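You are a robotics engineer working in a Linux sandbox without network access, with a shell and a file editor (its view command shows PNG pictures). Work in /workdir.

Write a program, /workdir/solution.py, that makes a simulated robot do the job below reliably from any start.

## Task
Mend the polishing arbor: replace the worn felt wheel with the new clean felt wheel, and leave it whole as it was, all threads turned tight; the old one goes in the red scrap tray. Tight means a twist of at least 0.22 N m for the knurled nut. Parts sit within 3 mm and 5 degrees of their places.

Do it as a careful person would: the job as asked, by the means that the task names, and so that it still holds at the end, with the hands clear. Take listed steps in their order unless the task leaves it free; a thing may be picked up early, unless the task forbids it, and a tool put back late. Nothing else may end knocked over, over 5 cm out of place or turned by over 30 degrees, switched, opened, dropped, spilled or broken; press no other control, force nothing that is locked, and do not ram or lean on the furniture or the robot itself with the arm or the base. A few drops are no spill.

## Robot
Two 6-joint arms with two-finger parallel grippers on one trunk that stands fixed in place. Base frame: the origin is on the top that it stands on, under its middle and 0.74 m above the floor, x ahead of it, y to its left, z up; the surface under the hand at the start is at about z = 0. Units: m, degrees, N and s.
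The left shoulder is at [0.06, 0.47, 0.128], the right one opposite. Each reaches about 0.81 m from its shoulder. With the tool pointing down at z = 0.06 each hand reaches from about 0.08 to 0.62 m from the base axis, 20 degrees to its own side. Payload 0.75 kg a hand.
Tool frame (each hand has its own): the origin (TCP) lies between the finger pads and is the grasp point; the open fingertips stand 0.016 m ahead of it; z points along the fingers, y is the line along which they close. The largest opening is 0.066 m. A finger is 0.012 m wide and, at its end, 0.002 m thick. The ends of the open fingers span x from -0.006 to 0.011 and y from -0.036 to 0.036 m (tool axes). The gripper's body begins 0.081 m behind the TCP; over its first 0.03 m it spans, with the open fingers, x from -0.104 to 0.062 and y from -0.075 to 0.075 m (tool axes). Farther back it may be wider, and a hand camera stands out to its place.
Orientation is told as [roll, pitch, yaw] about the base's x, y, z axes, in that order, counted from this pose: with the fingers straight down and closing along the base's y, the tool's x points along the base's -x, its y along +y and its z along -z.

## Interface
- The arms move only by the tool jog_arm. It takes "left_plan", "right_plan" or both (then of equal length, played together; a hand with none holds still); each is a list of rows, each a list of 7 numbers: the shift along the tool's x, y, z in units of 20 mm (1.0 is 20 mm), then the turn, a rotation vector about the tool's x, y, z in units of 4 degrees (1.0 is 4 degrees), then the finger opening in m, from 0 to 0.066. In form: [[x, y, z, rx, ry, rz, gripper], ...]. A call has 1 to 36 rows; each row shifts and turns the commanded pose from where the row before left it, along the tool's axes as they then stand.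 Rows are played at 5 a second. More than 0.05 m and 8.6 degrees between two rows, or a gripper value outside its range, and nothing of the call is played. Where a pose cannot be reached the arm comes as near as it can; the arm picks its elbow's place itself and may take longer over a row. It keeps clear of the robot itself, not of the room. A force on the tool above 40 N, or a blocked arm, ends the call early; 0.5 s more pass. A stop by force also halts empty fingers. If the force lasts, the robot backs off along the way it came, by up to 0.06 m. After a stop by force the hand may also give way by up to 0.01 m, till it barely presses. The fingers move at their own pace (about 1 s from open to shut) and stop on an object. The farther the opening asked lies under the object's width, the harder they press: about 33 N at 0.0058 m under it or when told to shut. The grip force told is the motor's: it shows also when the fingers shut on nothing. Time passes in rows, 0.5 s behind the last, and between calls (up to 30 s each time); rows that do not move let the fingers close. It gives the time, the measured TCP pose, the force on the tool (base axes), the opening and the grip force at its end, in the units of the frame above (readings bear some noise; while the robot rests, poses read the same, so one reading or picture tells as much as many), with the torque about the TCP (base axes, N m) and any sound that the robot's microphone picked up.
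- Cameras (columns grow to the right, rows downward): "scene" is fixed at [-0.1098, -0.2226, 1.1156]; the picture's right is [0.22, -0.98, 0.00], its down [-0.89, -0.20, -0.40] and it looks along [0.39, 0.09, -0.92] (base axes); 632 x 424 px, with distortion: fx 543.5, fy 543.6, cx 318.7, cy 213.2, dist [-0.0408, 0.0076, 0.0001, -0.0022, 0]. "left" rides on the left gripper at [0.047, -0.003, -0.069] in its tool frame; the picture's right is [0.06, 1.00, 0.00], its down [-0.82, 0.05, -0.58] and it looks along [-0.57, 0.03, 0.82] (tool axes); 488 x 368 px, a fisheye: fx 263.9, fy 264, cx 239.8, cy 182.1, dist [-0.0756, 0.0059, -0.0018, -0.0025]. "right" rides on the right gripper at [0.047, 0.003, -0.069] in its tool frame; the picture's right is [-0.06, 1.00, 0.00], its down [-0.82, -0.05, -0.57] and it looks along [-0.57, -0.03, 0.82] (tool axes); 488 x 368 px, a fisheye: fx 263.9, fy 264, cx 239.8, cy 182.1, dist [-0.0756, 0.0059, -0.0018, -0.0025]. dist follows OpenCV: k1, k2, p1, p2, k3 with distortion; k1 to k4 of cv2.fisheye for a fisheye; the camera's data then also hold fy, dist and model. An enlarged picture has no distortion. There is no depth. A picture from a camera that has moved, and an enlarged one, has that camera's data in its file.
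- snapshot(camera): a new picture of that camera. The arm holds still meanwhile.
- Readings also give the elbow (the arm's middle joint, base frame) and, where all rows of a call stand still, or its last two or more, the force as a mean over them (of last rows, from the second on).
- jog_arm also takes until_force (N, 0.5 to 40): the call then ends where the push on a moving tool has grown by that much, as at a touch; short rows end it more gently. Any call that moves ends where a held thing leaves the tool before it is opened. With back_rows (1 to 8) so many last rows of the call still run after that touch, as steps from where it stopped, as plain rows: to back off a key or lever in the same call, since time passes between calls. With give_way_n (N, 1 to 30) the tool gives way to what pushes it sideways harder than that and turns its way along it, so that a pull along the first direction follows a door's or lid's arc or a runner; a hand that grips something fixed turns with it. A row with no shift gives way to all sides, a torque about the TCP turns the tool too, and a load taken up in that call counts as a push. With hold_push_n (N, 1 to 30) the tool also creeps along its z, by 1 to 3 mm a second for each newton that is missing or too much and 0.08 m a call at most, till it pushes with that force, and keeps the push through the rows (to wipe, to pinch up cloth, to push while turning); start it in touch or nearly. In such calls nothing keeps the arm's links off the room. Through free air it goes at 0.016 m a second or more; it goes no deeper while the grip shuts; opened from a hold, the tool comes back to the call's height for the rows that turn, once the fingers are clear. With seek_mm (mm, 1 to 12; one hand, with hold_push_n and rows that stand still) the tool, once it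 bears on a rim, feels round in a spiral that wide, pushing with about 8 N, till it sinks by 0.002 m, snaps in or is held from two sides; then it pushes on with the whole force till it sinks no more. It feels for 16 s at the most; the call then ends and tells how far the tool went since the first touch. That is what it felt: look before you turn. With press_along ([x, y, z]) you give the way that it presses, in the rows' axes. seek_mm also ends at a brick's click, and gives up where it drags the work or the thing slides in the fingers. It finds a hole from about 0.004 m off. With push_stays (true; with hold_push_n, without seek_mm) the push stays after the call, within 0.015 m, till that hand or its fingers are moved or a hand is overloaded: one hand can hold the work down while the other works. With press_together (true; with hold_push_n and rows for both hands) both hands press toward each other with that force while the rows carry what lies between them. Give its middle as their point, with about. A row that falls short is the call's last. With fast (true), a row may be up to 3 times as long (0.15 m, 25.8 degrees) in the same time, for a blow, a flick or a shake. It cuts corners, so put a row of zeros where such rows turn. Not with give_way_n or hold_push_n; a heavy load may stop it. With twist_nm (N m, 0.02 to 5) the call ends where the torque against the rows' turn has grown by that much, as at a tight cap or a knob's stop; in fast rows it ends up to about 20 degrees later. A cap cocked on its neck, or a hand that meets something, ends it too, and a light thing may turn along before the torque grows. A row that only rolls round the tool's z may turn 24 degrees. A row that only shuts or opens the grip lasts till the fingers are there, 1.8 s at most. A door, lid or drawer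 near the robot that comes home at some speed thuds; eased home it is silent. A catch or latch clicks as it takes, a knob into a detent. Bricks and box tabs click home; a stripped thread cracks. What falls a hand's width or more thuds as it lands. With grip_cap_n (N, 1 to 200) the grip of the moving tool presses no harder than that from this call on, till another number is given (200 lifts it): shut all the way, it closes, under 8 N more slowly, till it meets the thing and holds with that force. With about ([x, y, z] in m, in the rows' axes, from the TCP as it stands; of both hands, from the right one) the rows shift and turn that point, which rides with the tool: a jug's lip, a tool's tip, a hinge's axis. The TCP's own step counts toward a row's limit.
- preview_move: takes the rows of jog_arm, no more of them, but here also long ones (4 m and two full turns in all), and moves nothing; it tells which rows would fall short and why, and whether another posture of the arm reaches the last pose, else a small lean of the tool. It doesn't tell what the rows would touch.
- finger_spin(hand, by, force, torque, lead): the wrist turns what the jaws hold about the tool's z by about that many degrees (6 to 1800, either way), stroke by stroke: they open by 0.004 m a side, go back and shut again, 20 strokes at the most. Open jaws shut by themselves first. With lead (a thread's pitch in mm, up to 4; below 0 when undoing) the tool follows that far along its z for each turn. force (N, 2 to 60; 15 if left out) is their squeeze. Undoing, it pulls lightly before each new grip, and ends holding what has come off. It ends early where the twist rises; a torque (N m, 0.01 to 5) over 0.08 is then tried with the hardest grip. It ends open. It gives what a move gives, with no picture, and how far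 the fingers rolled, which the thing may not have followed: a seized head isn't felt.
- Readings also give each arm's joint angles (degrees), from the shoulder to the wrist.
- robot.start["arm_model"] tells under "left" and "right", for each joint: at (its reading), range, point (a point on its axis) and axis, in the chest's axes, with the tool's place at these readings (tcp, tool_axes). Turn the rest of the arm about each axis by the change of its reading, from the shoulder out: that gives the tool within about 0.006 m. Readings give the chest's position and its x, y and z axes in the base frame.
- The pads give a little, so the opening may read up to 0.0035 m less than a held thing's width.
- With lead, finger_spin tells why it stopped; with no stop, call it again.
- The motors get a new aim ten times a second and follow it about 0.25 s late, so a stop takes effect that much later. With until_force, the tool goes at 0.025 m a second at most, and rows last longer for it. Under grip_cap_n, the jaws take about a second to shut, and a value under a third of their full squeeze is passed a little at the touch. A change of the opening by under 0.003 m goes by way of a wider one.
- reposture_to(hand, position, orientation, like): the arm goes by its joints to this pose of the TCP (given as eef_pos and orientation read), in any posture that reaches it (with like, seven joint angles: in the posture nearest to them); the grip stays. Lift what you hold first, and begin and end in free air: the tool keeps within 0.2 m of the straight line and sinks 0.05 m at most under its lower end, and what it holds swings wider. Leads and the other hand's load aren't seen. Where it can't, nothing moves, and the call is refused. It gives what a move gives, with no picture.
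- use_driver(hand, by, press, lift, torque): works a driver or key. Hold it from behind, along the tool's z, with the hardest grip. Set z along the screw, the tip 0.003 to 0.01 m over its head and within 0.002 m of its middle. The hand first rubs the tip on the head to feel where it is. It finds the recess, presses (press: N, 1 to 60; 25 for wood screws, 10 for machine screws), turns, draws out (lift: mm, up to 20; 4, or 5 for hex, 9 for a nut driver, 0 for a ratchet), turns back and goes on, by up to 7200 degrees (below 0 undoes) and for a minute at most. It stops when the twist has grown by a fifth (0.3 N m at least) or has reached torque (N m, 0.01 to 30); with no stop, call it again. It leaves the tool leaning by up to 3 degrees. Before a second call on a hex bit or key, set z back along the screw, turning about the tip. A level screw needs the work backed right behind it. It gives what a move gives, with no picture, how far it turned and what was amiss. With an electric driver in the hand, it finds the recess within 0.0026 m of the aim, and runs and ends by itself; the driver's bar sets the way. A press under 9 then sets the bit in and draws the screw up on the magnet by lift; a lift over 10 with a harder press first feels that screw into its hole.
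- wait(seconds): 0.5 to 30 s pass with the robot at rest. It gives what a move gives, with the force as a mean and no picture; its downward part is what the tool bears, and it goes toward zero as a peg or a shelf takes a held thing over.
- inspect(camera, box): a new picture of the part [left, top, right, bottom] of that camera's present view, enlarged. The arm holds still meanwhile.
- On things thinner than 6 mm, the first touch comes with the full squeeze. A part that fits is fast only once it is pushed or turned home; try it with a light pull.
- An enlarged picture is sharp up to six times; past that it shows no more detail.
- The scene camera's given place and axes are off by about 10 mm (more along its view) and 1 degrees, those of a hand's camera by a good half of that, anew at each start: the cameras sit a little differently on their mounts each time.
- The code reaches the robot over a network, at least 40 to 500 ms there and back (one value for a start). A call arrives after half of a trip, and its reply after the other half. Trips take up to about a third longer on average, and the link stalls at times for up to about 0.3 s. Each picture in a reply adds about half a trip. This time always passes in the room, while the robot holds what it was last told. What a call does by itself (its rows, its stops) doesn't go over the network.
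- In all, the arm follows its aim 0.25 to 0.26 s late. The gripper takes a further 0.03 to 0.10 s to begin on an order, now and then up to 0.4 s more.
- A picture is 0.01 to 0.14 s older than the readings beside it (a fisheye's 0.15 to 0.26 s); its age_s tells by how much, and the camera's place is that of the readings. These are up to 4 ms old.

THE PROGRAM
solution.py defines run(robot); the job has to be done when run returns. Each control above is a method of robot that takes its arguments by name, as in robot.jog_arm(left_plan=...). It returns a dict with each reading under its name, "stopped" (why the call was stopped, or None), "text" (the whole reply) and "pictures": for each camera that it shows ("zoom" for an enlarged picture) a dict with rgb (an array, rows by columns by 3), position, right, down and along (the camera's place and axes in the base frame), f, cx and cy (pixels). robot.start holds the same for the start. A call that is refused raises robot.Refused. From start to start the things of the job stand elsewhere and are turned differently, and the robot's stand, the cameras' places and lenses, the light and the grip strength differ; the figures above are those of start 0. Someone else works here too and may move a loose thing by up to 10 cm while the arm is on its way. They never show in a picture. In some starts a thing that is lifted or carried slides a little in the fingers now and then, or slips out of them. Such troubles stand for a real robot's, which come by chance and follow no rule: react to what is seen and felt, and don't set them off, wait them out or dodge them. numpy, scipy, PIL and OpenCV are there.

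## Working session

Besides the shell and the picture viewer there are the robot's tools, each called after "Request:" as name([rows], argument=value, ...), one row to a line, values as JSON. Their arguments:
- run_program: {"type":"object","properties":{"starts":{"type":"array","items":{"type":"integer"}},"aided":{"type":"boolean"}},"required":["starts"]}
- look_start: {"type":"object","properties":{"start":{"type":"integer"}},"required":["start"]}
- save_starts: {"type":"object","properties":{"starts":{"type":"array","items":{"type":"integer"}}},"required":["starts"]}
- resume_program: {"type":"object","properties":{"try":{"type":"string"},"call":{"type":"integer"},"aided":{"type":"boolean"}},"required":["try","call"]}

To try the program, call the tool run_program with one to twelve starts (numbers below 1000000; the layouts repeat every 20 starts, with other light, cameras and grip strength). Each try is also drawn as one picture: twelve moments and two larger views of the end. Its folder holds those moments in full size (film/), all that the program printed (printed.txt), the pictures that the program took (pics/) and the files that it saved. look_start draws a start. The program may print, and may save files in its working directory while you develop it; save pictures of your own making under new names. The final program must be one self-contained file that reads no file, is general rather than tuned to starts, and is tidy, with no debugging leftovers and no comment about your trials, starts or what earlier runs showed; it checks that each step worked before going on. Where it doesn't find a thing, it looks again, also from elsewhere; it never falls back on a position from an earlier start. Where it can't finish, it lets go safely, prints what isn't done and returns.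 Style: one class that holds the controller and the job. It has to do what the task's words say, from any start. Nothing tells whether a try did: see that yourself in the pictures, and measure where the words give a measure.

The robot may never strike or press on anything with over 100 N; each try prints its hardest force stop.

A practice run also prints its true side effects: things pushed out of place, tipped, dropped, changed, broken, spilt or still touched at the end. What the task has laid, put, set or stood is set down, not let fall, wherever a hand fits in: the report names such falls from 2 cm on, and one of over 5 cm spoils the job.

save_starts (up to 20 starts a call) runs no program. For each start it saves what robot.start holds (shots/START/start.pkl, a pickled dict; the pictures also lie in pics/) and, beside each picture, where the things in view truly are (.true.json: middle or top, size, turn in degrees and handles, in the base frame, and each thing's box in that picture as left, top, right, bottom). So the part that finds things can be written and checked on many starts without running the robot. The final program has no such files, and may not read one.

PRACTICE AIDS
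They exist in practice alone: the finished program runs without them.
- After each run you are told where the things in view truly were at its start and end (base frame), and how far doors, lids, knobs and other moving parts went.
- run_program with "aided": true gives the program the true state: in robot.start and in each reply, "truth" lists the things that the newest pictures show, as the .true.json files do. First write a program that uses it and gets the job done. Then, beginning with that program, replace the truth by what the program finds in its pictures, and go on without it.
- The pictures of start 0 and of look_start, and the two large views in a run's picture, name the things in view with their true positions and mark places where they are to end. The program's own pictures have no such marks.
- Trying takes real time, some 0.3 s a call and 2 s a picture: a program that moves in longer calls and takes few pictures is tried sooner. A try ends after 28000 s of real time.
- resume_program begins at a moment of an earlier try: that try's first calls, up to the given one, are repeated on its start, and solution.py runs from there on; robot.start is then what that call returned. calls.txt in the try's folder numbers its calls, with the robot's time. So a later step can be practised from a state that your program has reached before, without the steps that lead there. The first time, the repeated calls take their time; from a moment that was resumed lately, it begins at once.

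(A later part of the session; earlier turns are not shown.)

View /workdir/pics/v.png

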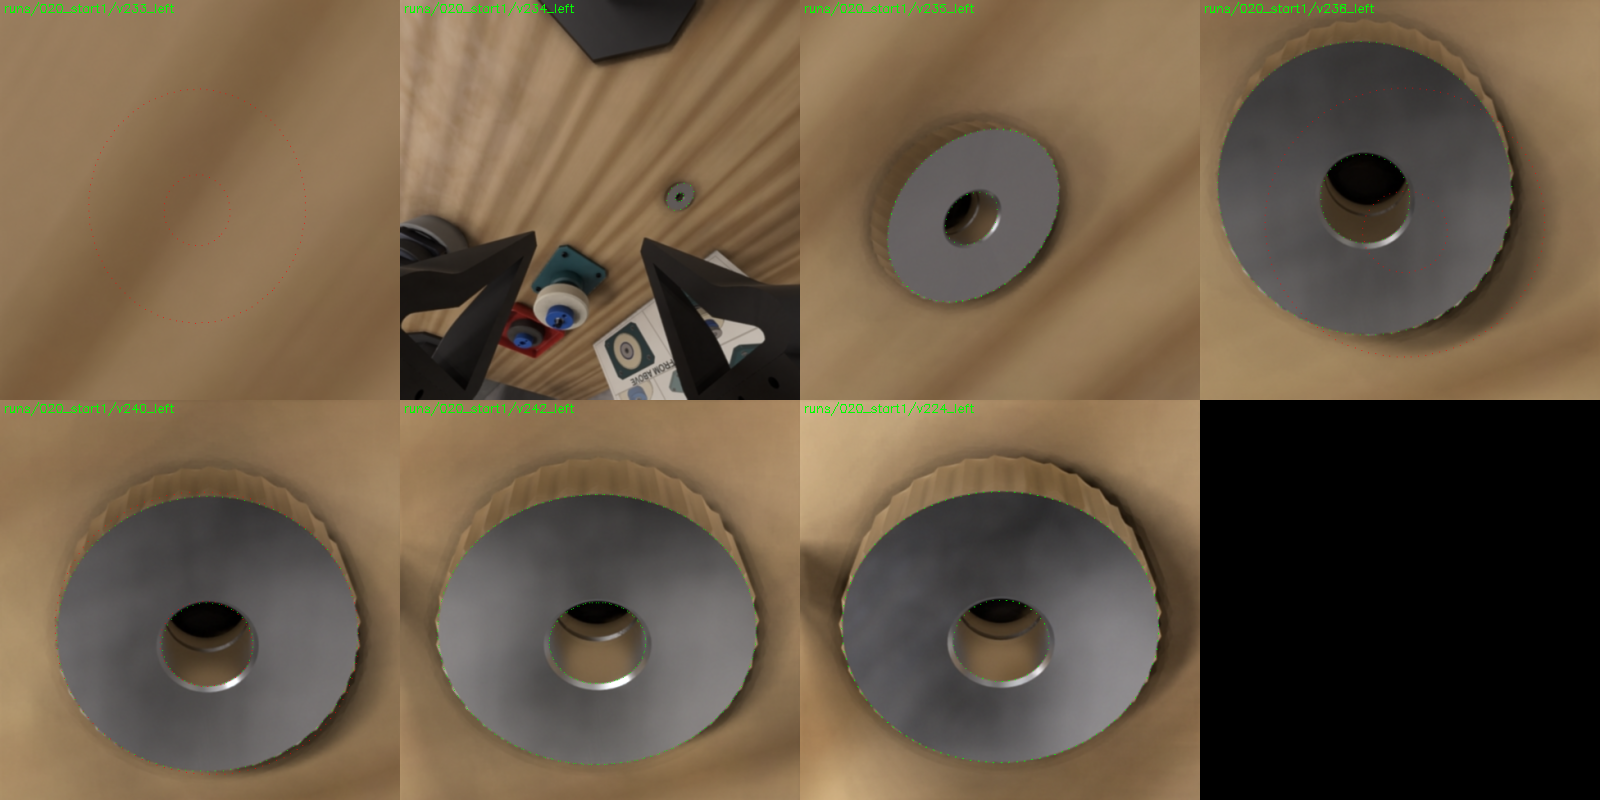

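```bash
cd /workdir; ls; ls dev; wc -l dev/p*.py solution.py; cat dev/final.sh dev/mk.sh; cat dev/p3_job.py
```

```text
__pycache__
dev
dev_good1
dev_old1
good_v1.py
mos.py
pics
runs
shots
solution.py
start0
X1.pkl
ba.pkl
ba.py
col.py
dbg.py
e1.py
e10.py
e2.py
e3.py
e4.py
e5.py
e6.py
e7.py
e8.py
e9.py
final.sh
he.py
lib0.py
mk.sh
off.sh
p1_head.py
p2_ctrl.py
p3_job.py
t1.py
t2.py
t20.py
t21.py
vis0.py
   360 dev/p1_head.py
   221 dev/p2_ctrl.py
   539 dev/p3_job.py
  1122 solution.py
  2242 total
#!/bin/bash
cd /workdir/dev; (cat p1_head.py p2_ctrl.py p3_job.py; printf 'def run(robot):\n    ArborJob(robot).run()\n') > ../solution.py; python3 -m py_compile ../solution.py
#!/bin/bash
cd /workdir/dev; cat p1_head.py p2_ctrl.py $(ls p3_job.py 2>/dev/null) dbg.py $1 > ../solution.py; python3 -m py_compile ../solution.py
    # ------------------------------------------------------------ getting about

    def facing(self, hand, position, lean=0.0):
        return tool_axes(self.bearing(hand, position)[0], lean)

    def suits(self, hand, T, margin=0.0):
        """Whether the hand can work at this pose and rise from it, its body clear of the arbor."""
        middle = apply(inv(T) @ self.places["arbor"], 0.085 * UP)
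        return (norm(middle - np.clip(middle, *BODY)) > 0.06 - margin
                and self.stretch(hand, raised(T, 0.07)) < REACH + margin)

    def posture(self, position, poses, hands=HANDS):
        """The hand and its most upright axes at a position for which all of poses(hand, axes) suit."""
        for lean in LEANS:
            for swing in SWINGS:
                for hand in sorted(hands, key=lambda hand: self.bearing(hand, position)[1]):
                    axes = yawed(swing) @ self.facing(hand, position, lean)
                    if all(self.suits(hand, T) for T in poses(hand, axes)):
                        return hand, axes
        raise Trouble("the work is out of reach")

    def travel(self, hand, goal):
        """Go to a pose, by way of a height at which the hand and its load clear the work."""
        here, stations = self.tool(hand), [goal]
        if norm((goal - here)[:2, 3]) > 0.02 or norm(difference(goal, here)[3:]) > rad(15):
            stations[:0] = [raised(T, CLEAR - T[2, 3]) for T in (here, goal) if T[2, 3] < CLEAR - 0.005]
        for T in stations:
            if self.move(hand, T):
                raise Setback("the hand met something on its way")

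    def park(self, hand):
        shoulder = self.arms[hand].points[1]
        position = np.array([shoulder[0] + 0.2, 0.9 * shoulder[1], 0.24])
        if norm(position - self.tool(hand)[:3, 3]) > 0.03:
            self.travel(hand, pose(position, self.facing(hand, position)))

    def roll(self, hand, angle, rise=0.0, step=rad(22), **options):
        """Turn the upright tool anticlockwise about its own axis, rising as it goes."""
        start, count = self.arms[hand].command, max(1, int(np.ceil(abs(angle) / step - 1e-6)))
        return self.play(hand, [start @ pose(-UP * rise * k / count, yawed(-angle * k / count))
                                for k in range(1, count + 1)], **options)

    def wrist_roll(self, hand):
        T = self.reading(hand)
        return wrap(yaw_of(T[:3, :3] @ DOWN) - self.bearing(hand, T[:3, 3])[0])

    # ------------------------------------------------------------ finding things

    def thing(self, name):
        """A thing's description; the arbor's is put together from what is on it."""
        if name != "arbor":
            return THINGS[name]
        if not self.stack:
            return Thing(SPINDLE + PLATE, "plate")
        shape = [] if "nut" in self.stack else [STUD]
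        for part in sorted(self.stack, key=self.stack.get, reverse=True):
            shape += placed(THINGS[part].shape, pose(UP * self.stack[part]))
        return Thing(shape + PLATE, "hub")

    def note(self, name, T):
        """Keep where a loose thing is, or with None that it has been taken up."""
        self.stack.pop(name, None)
        self.places.pop(name, None)
        if T is not None:
            self.places[name] = T
            if norm((T - self.places["arbor"])[:2, 3]) < 0.008:
                self.stack[name] = FLANGE_TOP if abs(T[2, 3] - FLANGE_TOP) < 0.004 else T[2, 3]

    def look_past(self, camera, name, points=None):
        """A picture for finding a thing, in which whatever else the hand holds is masked out."""
        view = self.look(camera, points)
        arm = self.arms.get(camera)
        if arm and arm.held is not None and arm.load != name:
            held = placed(THINGS[arm.load].shape, self.tool(camera) @ arm.held)
            view.hidden |= cover(view, [part.points for part in held], 5)
        return view

    def examine(self, camera, name, guess, slack=(0.02, 0.1, 0.1)):
        """The pose of a thing that is close to where it is expected, or None."""
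        shape = self.thing(name).shape
        view = self.look_past(camera, name, apply(guess, points_of(shape)))
        result = max((fit(view, shape, guess, reach, slack) for reach in (30, 6)),
                     key=lambda result: result.score)
        if convincing(view, result) and name.endswith("wheel"):
            result = fit(view, HUB_HOLES + shape, turned_to_holes(view, result.pose), 6, slack)
        return result.pose if convincing(view, result) else None

    def find(self, camera, name, guess):
        """The pose of a thing that is anywhere in a camera's view at about the guess's height, or None."""
        shape, marker = self.thing(name)[:2]
        view = self.look_past(camera, name)
        reach, slack = (12, (0.02, 0.02, 0.5)) if camera == "scene" else (30, (0.02, 0.1, 0.5))
        for start in candidates(view, shape, guess, marker):
            yaws = rad([0, 45, 90, 135] if name in ("arbor", "tray") else [0])
            rough = max((fit(view, shape, start @ pose(axes=yawed(yaw)), reach, slack) for yaw in yaws),
                        key=lambda result: result.score)
            if rough.fill > 0.3 and rough.score > 0.2:
                seen = self.examine(camera, name, rough.pose, slack)
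                if seen is not None and abs(seen[2, 3] - guess[2, 3]) < (0.06 if camera == "scene" else 0.03):
                    return seen
        return None

    def observe(self, hand, name):
        """Look from a hand: at a loose thing to learn its place, at the arbor to learn the hand's error."""
        known = self.places[name]
        seen = self.examine(hand, name, known)
        if seen is None:
            seen = self.find(hand, name, known)
        if seen is None:
            return False
        if name != "arbor":
            self.note(name, seen)
        elif abs(yaw_of(seen[:3, :3] @ known[:3, :3].T)) < np.pi / 2:
            self.anchor(hand, seen, known)
        else:
            self.anchor(hand, seen @ pose(axes=yawed(np.pi)), known)
        return True

    def search(self, name):
        """Find a thing anywhere on the bench: with the scene camera, or else with the hands' own."""
        for hand in HANDS:
            self.park(hand)
        for camera, lookout in [("scene", None)] + LOOKOUTS + [("scene", None)]:
            if lookout:
                self.travel(camera, pose(lookout, tool_axes(0)))
            seen = self.find(camera, name, np.eye(4))
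            eye = self.eye(camera)[:3, 3]
            if lookout:
                self.park(camera)
            if seen is not None:
                foot = eye + (seen[:3, 3] - eye) * eye[2] / (eye[2] - seen[2, 3])
                self.places[name] = pose(foot, levelled(seen)[:3, :3])
                if name != "arbor":
                    self.note(name, self.places[name])
                elif camera == "scene":
                    self.anchor(camera, seen, self.places[name])
                return
        raise Trouble(f"the {name} is nowhere to be seen")

    def locate(self, hand):
        """See where the thing is that the fingers have just let go of, or lost."""
        name, arbor, here = self.arms[hand].load, self.places["arbor"], self.tool(hand)
        guesses = [self.places[name]] if name in self.places else []
        if norm((here - arbor)[:2, 3]) < 0.1:
            guesses += [raised(arbor, height) for height in THINGS[name].perches]
        for guess in guesses + [pose(here[:3, 3] * [1, 1, 0])]:
            self.places[name] = guess
            if self.observe(hand, name):
                break
        else:
            self.search(name)
        self.arms[hand].load = None

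    def free_spots(self, hand):
        """Bare places on the bench, clear of the work and within easy reach, the best first."""
        arbor, spots = self.places["arbor"][:3, 3], []
        keep_off = [(np.zeros(3), 0.2), (arbor, 0.22)] + [(T[:3, 3], 0.18) for T in self.places.values()]
        for x in np.arange(0.08, arbor[0] + 0.03, 0.02):
            for y in np.arange(-0.4, 0.41, 0.02):
                p = np.array([x, y, 0])
                if 0.22 < self.bearing(hand, p)[1] < 0.45:
                    crowding = max(max(room - norm((p - q)[:2]), 0) for q, room in keep_off)
                    spots.append((bareness(self.bench, p) - 10 * crowding - norm(p - arbor), x, y))
        return [np.array([x, y, 0]) for _, x, y in sorted(spots, reverse=True)]

    # ------------------------------------------------------------ handling

    def grasp_pose(self, name, axes, T=None):
        """The tool's pose for holding a thing that stands at T; axes are for one that stands level."""
        T = self.places[name] if T is None else T
        tips = np.array([[-0.003, 0, TIP], [0.009, 0, TIP]]) @ axes.T
        pad = axes @ [0.001, 0, 0.009]
        return (pose(T[:3, 3], T[:3, :3] @ levelled(T)[:3, :3].T)
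                @ pose([-pad[0], -pad[1], THINGS[name].floor - tips[:, 2].min()], axes))

    def placing_pose(self, hand, position):
        """The tool's pose for standing what it holds level at a position."""
        T = inv(self.arms[hand].held)
        return pose(position, yawed(self.bearing(hand, position)[0] - yaw_of(T[:3, :3] @ DOWN))) @ T

    def approach(self, hand, name, goal, heights):
        """Come down on goal(), a pose by a thing, looking at the thing from each of these heights."""
        self.park(OTHER[hand])
        stage = 0
        for _ in range(10):
            aim = goal()
            for extra in (0, 0.04):
                self.travel(hand, raised(aim, heights[stage] + extra))
                if self.observe(hand, name):
                    stage = stage + 1 if norm((goal() - aim)[:3, 3]) < 0.02 else 0
                    break
            else:
                if name == "arbor":
                    self.arms[hand].error = np.zeros(6)
                    raise Setback("the hand's camera does not show the arbor")
                self.search(name)
                stage = 0
            if stage == len(heights):
                return
        raise Setback(f"the hand could not be brought to the {name}")

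    def take_hold(self, hand, name):
        arm = self.arms[hand]
        arm.load = name
        if abs(self.grip(hand, 0) - THINGS[name].width) > 0.004:
            raise Setback(f"the fingers did not shut on the {name}")
        arm.held = inv(self.tool(hand)) @ self.places[name]

    def check_hold(self, hand):
        """See how the load really sits in the fingers.  Returns whether it could be made out."""
        arm = self.arms[hand]
        seen = self.examine(hand, arm.load, self.tool(hand) @ arm.held)
        if seen is not None:
            arm.held = inv(self.tool(hand)) @ seen
        return seen is not None

    def pick(self, hand, name, axes):
        """Take a thing up, with the tool in axes()."""
        def goal():
            T = self.grasp_pose(name, axes())
            if not self.suits(hand, T, 0.015):
                raise Setback(f"the {name} has to be taken another way")
            return T

        self.approach(hand, name, goal, (0.07, 0.03, 0))
        grasp = goal()
        self.settle(hand, grasp)
        self.take_hold(hand, name)
        self.note(name, None)
        if self.move(hand, raised(grasp, 0.07), 0.035, free=False):
            raise Setback(f"the {name} does not lift")

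    def grasp(self, name, hands=HANDS):
        """The hand and the axes that get at a thing best."""
        return self.posture(self.places[name][:3, 3], lambda _, axes: [self.grasp_pose(name, axes)], hands)

    def move_aside(self, name, hands=HANDS):
        hand, axes = self.grasp(name, hands)
        self.pick(hand, name, lambda: axes)
        self.put_aside(hand)

    def lower(self, hand, goal, push):
        """Come down in steps towards a pose, until the load bears with this force or stalls."""
        heights = [(self.tool(hand) - goal)[2, 3]]
        for height in np.arange(heights[0] - 0.003, -0.025, -0.003):
            stopped = self.move(hand, raised(goal, height), free=False)
            heights.append((self.tool(hand) - goal)[2, 3])
            if stopped or self.push(hand) > push or (len(heights) > 3 and heights[-3] - heights[-1] < 0.0012):
                return
        raise Setback("nothing bears the load")

    def release(self, hand):
        """Stop pressing, open the fingers, lift them clear and see where the thing is."""
        self.arms[hand].held = None
        self.move(hand, self.tool(hand), free=False)
        self.grip(hand, OPEN)
        self.move(hand, raised(self.tool(hand), 0.04), 0.06)
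        self.locate(hand)

    def set_down(self, hand, position):
        arm = self.arms[hand]
        self.check_hold(hand)
        goal = self.placing_pose(hand, position)
        self.travel(hand, raised(goal, 0.015))
        self.lower(hand, goal, 9)
        self.note(arm.load, self.tool(hand) @ arm.held)
        self.release(hand)

    def put_aside(self, hand):
        """Set the load down on a bare place on the bench."""
        spots = self.free_spots(hand)
        while spots:
            spot = spots[0]
            self.travel(hand, raised(self.placing_pose(hand, spot), 0.07))
            if bareness(self.look_past(hand, "bench"), spot) > 0.8:
                return self.set_down(hand, spot)
            spots = [p for p in spots if norm(p - spot) > 0.1]
        raise Trouble("there is no room on the bench")

    # ------------------------------------------------------------ the nut

    def nut_hand(self):
        return min(HANDS, key=lambda hand: self.bearing(hand, self.places["arbor"][:3, 3])[1])

    def rise(self):
        """How far over its seat the nut is on the stud."""
        return self.stack["nut"] - NUT_SEAT

    def over_nut(self, hand, roll, T=None):
        """The upright tool's pose for holding the nut at T, with the wrist at this roll."""
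        position = (self.places["nut"] if T is None else T)[:3, 3]
        return pose(position + UP * (THINGS["nut"].floor + TIP), yawed(roll) @ self.facing(hand, position))

    def grip_nut(self, hand, roll):
        """Open, wind the wrist to this roll, and grip the nut on the stud."""
        self.arms[hand].held = None
        self.grip(hand, 0.055)
        self.roll(hand, roll - self.wrist_roll(hand))
        self.observe(hand, "nut")
        if "nut" not in self.stack:
            raise Setback("the nut has come off the stud")
        self.settle(hand, self.over_nut(hand, self.wrist_roll(hand)), 0.0008)
        self.take_hold(hand, "nut")

    def turn_nut(self, hand, way, lift=0.0, **options):
        """One stroke up (1) or down (-1) the thread.  Returns why it stopped early, if it did."""
        travel = np.clip(way * LEAD, -max(self.rise(), 0), LEAD)
        stopped = self.roll(hand, way * STROKE, travel + lift, **options)
        self.note("nut", raised(self.places["nut"], 0 if stopped else travel))
        return stopped

    def lifts_off(self, hand):
        """Try the nut with a light pull."""
        here = self.tool(hand)
        for height in (0.008, 0.012, 0.016):
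            self.move(hand, raised(here, height), free=False)
            if self.push(hand) < -13:
                break
            if (self.tool(hand) - here)[2, 3] > 0.005:
                self.note("nut", None)
                return True
        self.move(hand, here, free=False)
        return False

    def unscrew_nut(self, hand):
        self.approach(hand, "arbor", lambda: self.over_nut(hand, 0), (0.03, 0))
        for _ in range(14):
            self.grip_nut(hand, -STROKE / 2)
            ending = self.rise() + LEAD > THREAD - 0.002
            self.turn_nut(hand, 1, 0.004 * ending)
            if ending and self.lifts_off(hand):
                self.move(hand, raised(self.tool(hand), 0.025), 0.05)
                self.roll(hand, -self.wrist_roll(hand))
                return
        raise Trouble("the nut does not come off")

    def start_nut(self, hand):
        """Bring the nut to the stud and turn it until the thread holds it."""
        arm, top = self.arms[hand], raised(self.places["arbor"], NUT_SEAT + THREAD)
        axes = self.grasp("nut", [hand])[1]
        self.pick(hand, "nut", lambda: axes)
        self.approach(hand, "arbor", lambda: self.over_nut(hand, 0, top), (0.035,))
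        for _ in range(3):
            self.roll(hand, STROKE / 2 - self.wrist_roll(hand))
            goal = self.over_nut(hand, STROKE / 2, top)
            self.approach(hand, "arbor", lambda: goal, (0.015,))
            if not self.check_hold(hand) or norm(arm.held[:2, 3]) > 0.003 or tilt_of(DOWN @ arm.held[:3, :3]) > rad(2.5):
                raise Setback("the nut does not sit square in the fingers")
            goal[:3, 3] += (top - goal @ arm.held)[:3, 3]
            self.settle(hand, raised(goal, 0.006), 0.0004)
            self.lower(hand, goal, 12)
            self.note("nut", top)
            self.turn_nut(hand, -1, step=rad(8), twist_nm=0.15)
            self.move(hand, self.tool(hand), free=False)
            if not self.lifts_off(hand):
                return
            self.move(hand, raised(goal, 0.015), 0.05)
        raise Setback("the thread does not take")

    def tighten_nut(self, hand):
        drags = []
        for _ in range(14):
            self.grip_nut(hand, STROKE / 2)
            if not self.turn_nut(hand, -1, step=rad(8), twist_nm=0.15):
                drags.append(self.twist(hand))
                continue
            self.observe(hand, "nut")
            if self.rise() > 0.0025:
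                self.release(hand)
                self.unscrew_nut(hand)
                raise Setback("the nut binds before it is home")
            drag = np.median(drags) if len(drags) > 2 else 0.08
            for _ in range(12):
                self.roll(hand, rad(-1.5))
                twist = self.twist(hand) - drag
                if twist > TIGHT:
                    break
            if twist > 0.8 * TIGHT:
                self.release(hand)
                return
        raise Trouble("the nut does not get tight")

    # ------------------------------------------------------------ the job

    def survey(self):
        """Calibrate the hand cameras and find the arbor, the clean wheel and the tray."""
        for hand in HANDS:
            self.park(hand)
        for hand in HANDS:
            lookouts = [position for name, position in LOOKOUTS if name == hand]
            while not self.calibrate(hand):
                if not lookouts:
                    raise Trouble(f"the {hand} camera does not show its fingers")
                self.travel(hand, pose(lookouts.pop(), tool_axes(0)))
        for name in ("arbor", "clean wheel", "tray"):
            self.search(name)
        self.bench = self.look("scene")

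        # A hand knows better than the scene camera where the work is as a whole.
        over = self.places["arbor"][:3, 3] + 0.15 * UP
        hand, axes = self.posture(over, lambda _, axes: [pose(over, axes)])
        self.approach(hand, "arbor", lambda: pose(over, axes), (0.07,))
        shift = pose(-self.arms[hand].error[:3] * [1, 1, 0])
        self.arms[hand].error[:2] = 0
        self.scene = self.bench.camera = shift @ self.scene
        self.places = {name: shift @ T for name, T in self.places.items()}
        self.places |= {name: raised(self.places["arbor"], height) for name, height in self.stack.items()}

    def remove_nut(self):
        """Leave the nut on the open bench, where its hand can take it from straight above."""
        hand = self.nut_hand()
        if "nut" in self.stack:
            self.unscrew_nut(hand)
            self.put_aside(hand)
        elif (self.places["nut"][2, 3] > 0.03 or norm((self.places["nut"] - self.places["tray"])[:2, 3]) < 0.1
              or tilt_of(self.grasp("nut", [hand])[1] @ DOWN) > rad(1)):
            self.move_aside("nut", [hand])

    def scrapped(self):
        T = inv(levelled(self.places["tray"])) @ self.places["worn wheel"]
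        return abs(T[:2, 3]).max() < 0.036 and T[2, 3] < 0.018 and tilt_of(T) < rad(10)

    def scrap_worn_wheel(self):
        name = "worn wheel"

        def poses(hand, axes):
            tray = self.places["tray"][:3, 3]
            return [self.grasp_pose(name, axes),
                    self.grasp_pose(name, self.facing(hand, tray, tilt_of(axes @ DOWN)), pose(tray))]

        def in_tray():
            T = self.placing_pose(hand, self.places["tray"][:3, 3] * [1, 1, 0])
            if not self.suits(hand, T, 0.02):
                raise Setback("the tray has to be reached another way")
            return T

        if self.scrapped():
            return
        hand, axes = self.posture(self.places[name][:3, 3], poses)
        if self.seat is None:
            above = self.grasp_pose(name, axes)
            self.approach(hand, "arbor", lambda: above, (0.07, 0.03))
            if not self.observe(hand, name):
                raise Setback("the worn wheel's pin holes do not show")
            self.seat = pose(self.places["arbor"][:3, 3] + FLANGE_TOP * UP, levelled(self.places[name])[:3, :3])
        self.pick(hand, name, lambda: axes)
        self.check_hold(hand)
        self.approach(hand, "tray", in_tray, (0.06,))
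        self.set_down(hand, self.places["tray"][:3, 3] * [1, 1, 0] + 0.004 * UP)
        if not self.scrapped():
            raise Setback("the worn wheel does not lie in the tray")

    def wheel_axes(self, hand, axes):
        """How to hold the clean wheel so that its holes meet the pins once the tool is in these axes."""
        wheel = self.places["clean wheel"]
        heading, yaw = self.bearing(hand, wheel[:3, 3])[0], yaw_of(axes @ DOWN)
        wanted = yaw + yaw_of(wheel[:3, :3] @ self.seat[:3, :3].T)
        return yawed(heading + wrap(wanted - heading, np.pi) - yaw) @ axes

    def mount_clean_wheel(self):
        name = "clean wheel"
        if self.stack.get(name) == FLANGE_TOP:
            return
        if self.places[name][2, 3] > 0.03:
            self.move_aside(name)
        hand, axes = self.posture(self.seat[:3, 3], lambda hand, axes: [
            self.grasp_pose(name, axes, self.seat), self.grasp_pose(name, self.wheel_axes(hand, axes))])
        arm, planned = self.arms[hand], self.grasp_pose(name, axes, self.seat)

        # The wheel will hide the spindle, so the hand's error there is taken beforehand.
        self.approach(hand, "arbor", lambda: planned, (0.075, 0.06))
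        self.pick(hand, name, lambda: self.wheel_axes(hand, axes))
        self.check_hold(hand)
        self.travel(hand, raised(planned, 0.075))
        if not self.check_hold(hand):
            raise Setback("the clean wheel cannot be made out in the fingers")
        seat = min((self.seat @ pose(axes=yawed(angle)) for angle in (0, np.pi)),
                   key=lambda T: norm(difference(T @ inv(arm.held), planned)))
        self.settle(hand, raised(seat, 0.061) @ inv(arm.held), 0.0004)
        for wiggle in rad([0, 3, -3, 6, -6]):
            self.lower(hand, seat @ pose(axes=yawed(wiggle)) @ inv(arm.held), 17)
            self.check_hold(hand)
            self.note(name, self.tool(hand) @ arm.held)
            if self.stack.get(name) == FLANGE_TOP:
                self.release(hand)
                break
            self.note(name, None)
        if self.stack.get(name) != FLANGE_TOP:
            raise Setback("the clean wheel does not go down on the flange")

    def fit_nut(self):
        hand = self.nut_hand()
        if "nut" in self.stack and self.rise() < THREAD - 0.002:
            self.approach(hand, "arbor", lambda: self.over_nut(hand, 0), (0.03, 0))
        else:
            self.remove_nut()
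            self.start_nut(hand)
        self.tighten_nut(hand)
        if "nut" not in self.stack or self.rise() > 0.0025:
            raise Setback("the nut is not home")

    def recover(self):
        """Empty the hands after a setback, and find out where what they handled is now."""
        for hand, arm in self.arms.items():
            if arm.held is not None and arm.load not in self.places:
                self.put_aside(hand)
            elif arm.load:
                self.release(hand)

    def attempt(self, step, tries=6):
        for count in range(tries):
            try:
                if count:
                    self.recover()
                return step()
            except Setback as setback:
                print(f"Setback: {setback}.")
        raise Trouble("there were too many setbacks")

    def run(self):
        steps = {"find the parts": self.survey,
                 "take off the nut": self.remove_nut,
                 "put the worn wheel in the tray": self.scrap_worn_wheel,
                 "mount the clean wheel": self.mount_clean_wheel,
                 "put on the nut and tighten it": self.fit_nut}
        try:
            for name in list(steps):
                self.attempt(steps[name])
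                del steps[name]
            print("Done: the clean wheel is on, its nut is tight, and the worn wheel is in the tray.")
        except (Trouble, self.robot.Refused) as trouble:
            print(f"Stopped: {trouble}. Not done: {'; '.join(steps)}.")
        for ending in (self.recover, lambda: self.park("left"), lambda: self.park("right")):
            try:
                self.attempt(ending, 2)
            except (Trouble, self.robot.Refused) as trouble:
                print(f"The hands could not be cleared: {trouble}.")
```

```bash
cd /workdir; cat dev/p2_ctrl.py
```

```text
class ArborJob:
    """Drives both arms and carries out the repair."""

    def __init__(self, robot):
        self.robot = robot
        self.now = robot.start
        self.lenses = {name: {k: v for k, v in picture.items() if k != "rgb"}
                       | {"size": picture["rgb"].shape[1::-1]}
                       for name, picture in robot.start["pictures"].items()}
        self.gains = {name: np.ones(3, np.float32) for name in self.lenses}
        self.scene = self.camera_pose(self.lenses["scene"])
        self.places = {}              # the poses of the things that are not in a hand
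        self.stack = {"nut": NUT_SEAT, "worn wheel": FLANGE_TOP}  # what is on the spindle, how high
        self.seat = None              # a wheel's pose on the flange, with its holes on the pins
        self.bench = None             # a picture of the whole bench
        self.arms = {}
        for hand in HANDS:
            model = robot.start["arm_model"][hand]
            chest = np.array(robot.start["chest position"])
            self.arms[hand] = SimpleNamespace(
                zero=rad(model["at"])[JOINTS], limits=rad(model["range"])[JOINTS],
                points=np.array(model["point"])[JOINTS] + chest,
                axes=np.array(model["axis"])[JOINTS],
                tool=pose(model["tcp"] + chest,
                          Rotation.from_matrix(np.transpose(model["tool_axes"])).as_matrix()),
                mount=inv(self.reading(hand)) @ self.camera_pose(self.lenses[hand]),
                command=self.reading(hand), opening=OPEN,
                load=None,            # the thing that it is handling
                held=None,            # that thing's pose in the tool's frame, while it is gripped
                sag=np.zeros(6),      # by how much each joint's command has to lead it at rest
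                error=np.zeros(6))    # from the tool's pose as read to its pose as seen

    # ------------------------------------------------------------ readings and the arm's model

    def reading(self, hand):
        angles = Rotation.from_euler("xyz", self.now[hand + "_orientation"], degrees=True)
        return pose(self.now[hand + "_eef_pos"], angles.as_matrix() @ DOWN)

    def tool(self, hand):
        """The tool's pose, corrected by what the hand's camera last saw."""
        return nudged(self.reading(hand), self.arms[hand].error)

    def joints(self, hand):
        return rad(self.now[hand + "_joint angles"])[JOINTS]

    def gap(self, hand):
        return self.now[hand + "_finger_gap"]

    def push(self, hand):
        """The upward force on the tool."""
        return self.now[hand + "_contact_force"][2]

    def twist(self, hand):
        """The torque that resists a clockwise turn of the tool."""
        return -self.reading(hand)[:3, 2] @ self.now[hand + "_wrist_torque"]

    def stretch(self, hand, T):
        """How far the wrist is from the shoulder with the tool at this pose."""
        return norm(apply(T, [0, 0, -0.2]) - self.arms[hand].points[1])

    def bearing(self, hand, position):
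        """The direction and the level distance from the hand's shoulder."""
        x, y = (position - self.arms[hand].points[1])[:2]
        return np.arctan2(y, x), np.hypot(x, y)

    def forward(self, hand, joints):
        """The tool's pose and Jacobian at these joint angles."""
        arm, T, axes, points = self.arms[hand], np.eye(4), [], []
        for axis, point, angle in zip(arm.axes, arm.points, joints - arm.zero):
            axes.append(T[:3, :3] @ axis)
            points.append(apply(T, point))
            R = cv2.Rodrigues(axis * angle)[0]
            T = T @ pose(point - R @ point, R)
        T = T @ arm.tool
        return T, np.c_[np.cross(axes, T[:3, 3] - points), axes].T

    def inverse(self, hand, goal, joints):
        """Joint angles for a pose, found from nearby ones, and the Jacobian there."""
        for _ in range(20):
            T, J = self.forward(hand, joints)
            step = np.linalg.solve(J.T @ J + 1e-6 * np.eye(6), J.T @ difference(goal, T))
            joints = joints + step / max(1, norm(step) / 0.3)
            if norm(step) < 1e-4:
                break
        return joints, J

    def friction(self, hand):
        """How far each joint's command must lead it, beyond its sag, before it moves."""
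        reach = self.bearing(hand, self.reading(hand)[:3, 3])[1]
        return rad([0.1, 1.4 * reach, 0.22, 0.15, 0.12, 0.15])

    # ------------------------------------------------------------ motion

    def path(self, hand, start, goal, count):
        """Poses on a straight line, eased at the ends, turning the way the wrist can."""
        ends = []
        for T in (start, goal):
            axes = T[:3, :3] @ DOWN
            heading = self.bearing(hand, T[:3, 3])[0]
            yaw = heading + wrap(yaw_of(axes) - heading)
            ends.append(np.r_[T[:3, 3], yaw, turn_vector(yawed(-yaw) @ axes)])
        span = ends[1] - ends[0]
        count = int(max(count, np.ceil(1.4 * norm(span[3:]) / rad(7.5))))
        t = np.arange(1, count + 1) / count
        between = ends[0] + np.outer(t - 0.4 * np.sin(2 * np.pi * t) / (2 * np.pi), span)
        return [pose(x[:3], yawed(x[3]) @ turn(x[4:]) @ DOWN) for x in between]

    def play(self, hand, commands, **options):
        """Send commanded poses as rows.  Returns why the arm stopped early, if it did."""
        arm = self.arms[hand]
        for first in range(0, len(commands), 36):
            rows = []
            for T in commands[first:first + 36]:
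                step = inv(arm.command) @ T
                rows.append([*map(float, step[:3, 3] / 0.02),
                             *map(float, turn_vector(step[:3, :3]) / rad(4)), arm.opening])
                arm.command = T
            self.now = self.robot.jog_arm(**{hand + "_plan": rows}, **options)
            if self.now["stopped"]:
                arm.command = self.reading(hand)
                break
        if arm.held is not None and abs(self.gap(hand) - THINGS[arm.load].width) > 0.005:
            arm.held = None
            raise Setback(f"the {arm.load} slipped out of the fingers")
        return self.now["stopped"]

    def move(self, hand, goal, speed=0.12, free=True, **options):
        """Go straight to a pose, each joint's command leading it by its sag and friction."""
        arm, start = self.arms[hand], self.reading(hand)
        goal = nudged(goal, -arm.error)
        joints = self.inverse(hand, start, self.joints(hand))[0]
        band, commands = self.friction(hand), []
        path = self.path(hand, start, goal, max(1, np.ceil(5 * norm(difference(goal, start)[:3]) / speed)))
        for T in path:
            ahead, J = self.inverse(hand, T, joints)
            side = np.clip((ahead - joints) * len(path) / rad(0.08), -1, 1)
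            commands.append(nudged(T, J @ (arm.sag + side * band)))
            joints = ahead
        stopped = self.play(hand, commands + commands[-1:] * (len(path) > 3), **options)
        if free and not stopped and self.stretch(hand, goal) < REACH + 0.04:
            short = np.linalg.solve(J.T @ J + 1e-4 * np.eye(6), J.T @ difference(goal, self.reading(hand)))
            arm.sag += 0.6 * np.clip(short, -0.03, 0.03)
        return stopped

    def settle(self, hand, goal, within=0.0005, speed=0.06, tries=8):
        """Move, and correct until the readings are at the pose."""
        for _ in range(tries):
            stopped = self.move(hand, goal, speed)
            miss = difference(goal, self.tool(hand))
            if stopped or (norm(miss[:2]) < within and abs(miss[2]) < 2 * within
                           and norm(miss[3:]) < 20 * within):
                return stopped
        return None

    def grip(self, hand, opening, **options):
        self.arms[hand].opening = float(opening)
        self.play(hand, [self.arms[hand].command] * 3, **options)
        return self.gap(hand)

    # ------------------------------------------------------------ cameras

    @staticmethod
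    def camera_pose(lens):
        axes = np.column_stack([lens["right"], lens["down"], lens["along"]])
        return pose(lens["position"], Rotation.from_matrix(axes).as_matrix())

    def eye(self, name):
        return self.tool(name) @ self.arms[name].mount if name in HANDS else self.scene

    def fingers(self, hand, length=1.0):
        """Both fingers' outlines in the tool's frame."""
        outline = FINGER.copy()
        outline[[0, 4]] += (FINGER[[0, 4]] - FINGER[[1, 3]]) * (length - 1)
        outline[:, 1] += self.gap(hand) / 2
        return [outline[::-1], outline * [1, -1, 1]]

    def look(self, name, points=None):
        """An undistorted picture, enlarged to hold the given points."""
        lens, camera = self.lenses[name], self.eye(name)
        size = np.array(lens["size"])
        box = np.array([0, 0, *size]) if name == "scene" else np.r_[0.14, 0, 0.86, 0.75] * [*size, *size]
        if points is not None:
            p = apply(inv(camera), points)
            off_axis = norm(p[:, :2], axis=1) + 1e-9
            angle = np.arctan2(off_axis, p[:, 2])
            radius = (angle * (1 + lens["dist"][0] * angle ** 2) if lens["model"] == "fisheye"
                      else np.tan(np.minimum(angle, 1.2)))
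            pixels = p[:, :2] * (lens["f"] * radius / off_axis)[:, None] + [lens["cx"], lens["cy"]]
            low = np.clip(pixels.min(axis=0) - 10, box[:2], box[2:] - 60)
            box = np.r_[low, np.clip(pixels.max(axis=0) + 10, low + 60, box[2:])]
        picture = self.robot.inspect(camera=name, box=[int(x) for x in box])["pictures"]["zoom"]
        image = cv2.GaussianBlur(picture["rgb"].astype(np.float32), (0, 0), 0.8)
        wood = colours(image * self.gains[name])["wood"]
        if wood.mean() > 0.15:
            self.gains[name] = (WOOD / np.median(image[wood], axis=0)).astype(np.float32)
        view = SimpleNamespace(name=name, image=image * self.gains[name], camera=camera,
                               f=picture["f"], centre=np.array([picture["cx"], picture["cy"]]))
        view.hidden = cover(view, [apply(self.tool(name), finger) for finger in self.fingers(name, 2.6)]
                            if name in HANDS else [], 4)
        return prepare(view)

    def calibrate(self, hand):
        """Find how the camera really sits on the hand, from the open fingers in its picture."""
        arm, tool = self.arms[hand], self.tool(hand)
        shape = [Outline("finger", points, (-0.6, -0.6, -0.3)) for points in self.fingers(hand)]
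        view = self.look(hand, apply(tool, np.vstack(self.fingers(hand, 1.3) + [[0.02, 0, TIP]])))
        view.hidden[:] = False
        best = max((fit(view, shape, tool @ pose(shift), 30, (0.01, 0.01, 0.01))
                    for shift in [(0, 0, 0), (0.006, 0, 0), (-0.006, 0, 0), (0, 0.006, 0), (0, -0.006, 0)]),
                   key=lambda result: result.score)
        if best.score > 0.7:
            arm.mount = inv(best.pose) @ view.camera
        return best.score > 0.7

    def anchor(self, name, seen, known):
        """Correct a camera's pose so that a thing it has seen is where it is known to be."""
        if name in HANDS:
            self.arms[name].error = difference(known @ inv(seen) @ self.tool(name), self.reading(name))
        else:
            self.scene = known @ inv(seen) @ self.scene
```

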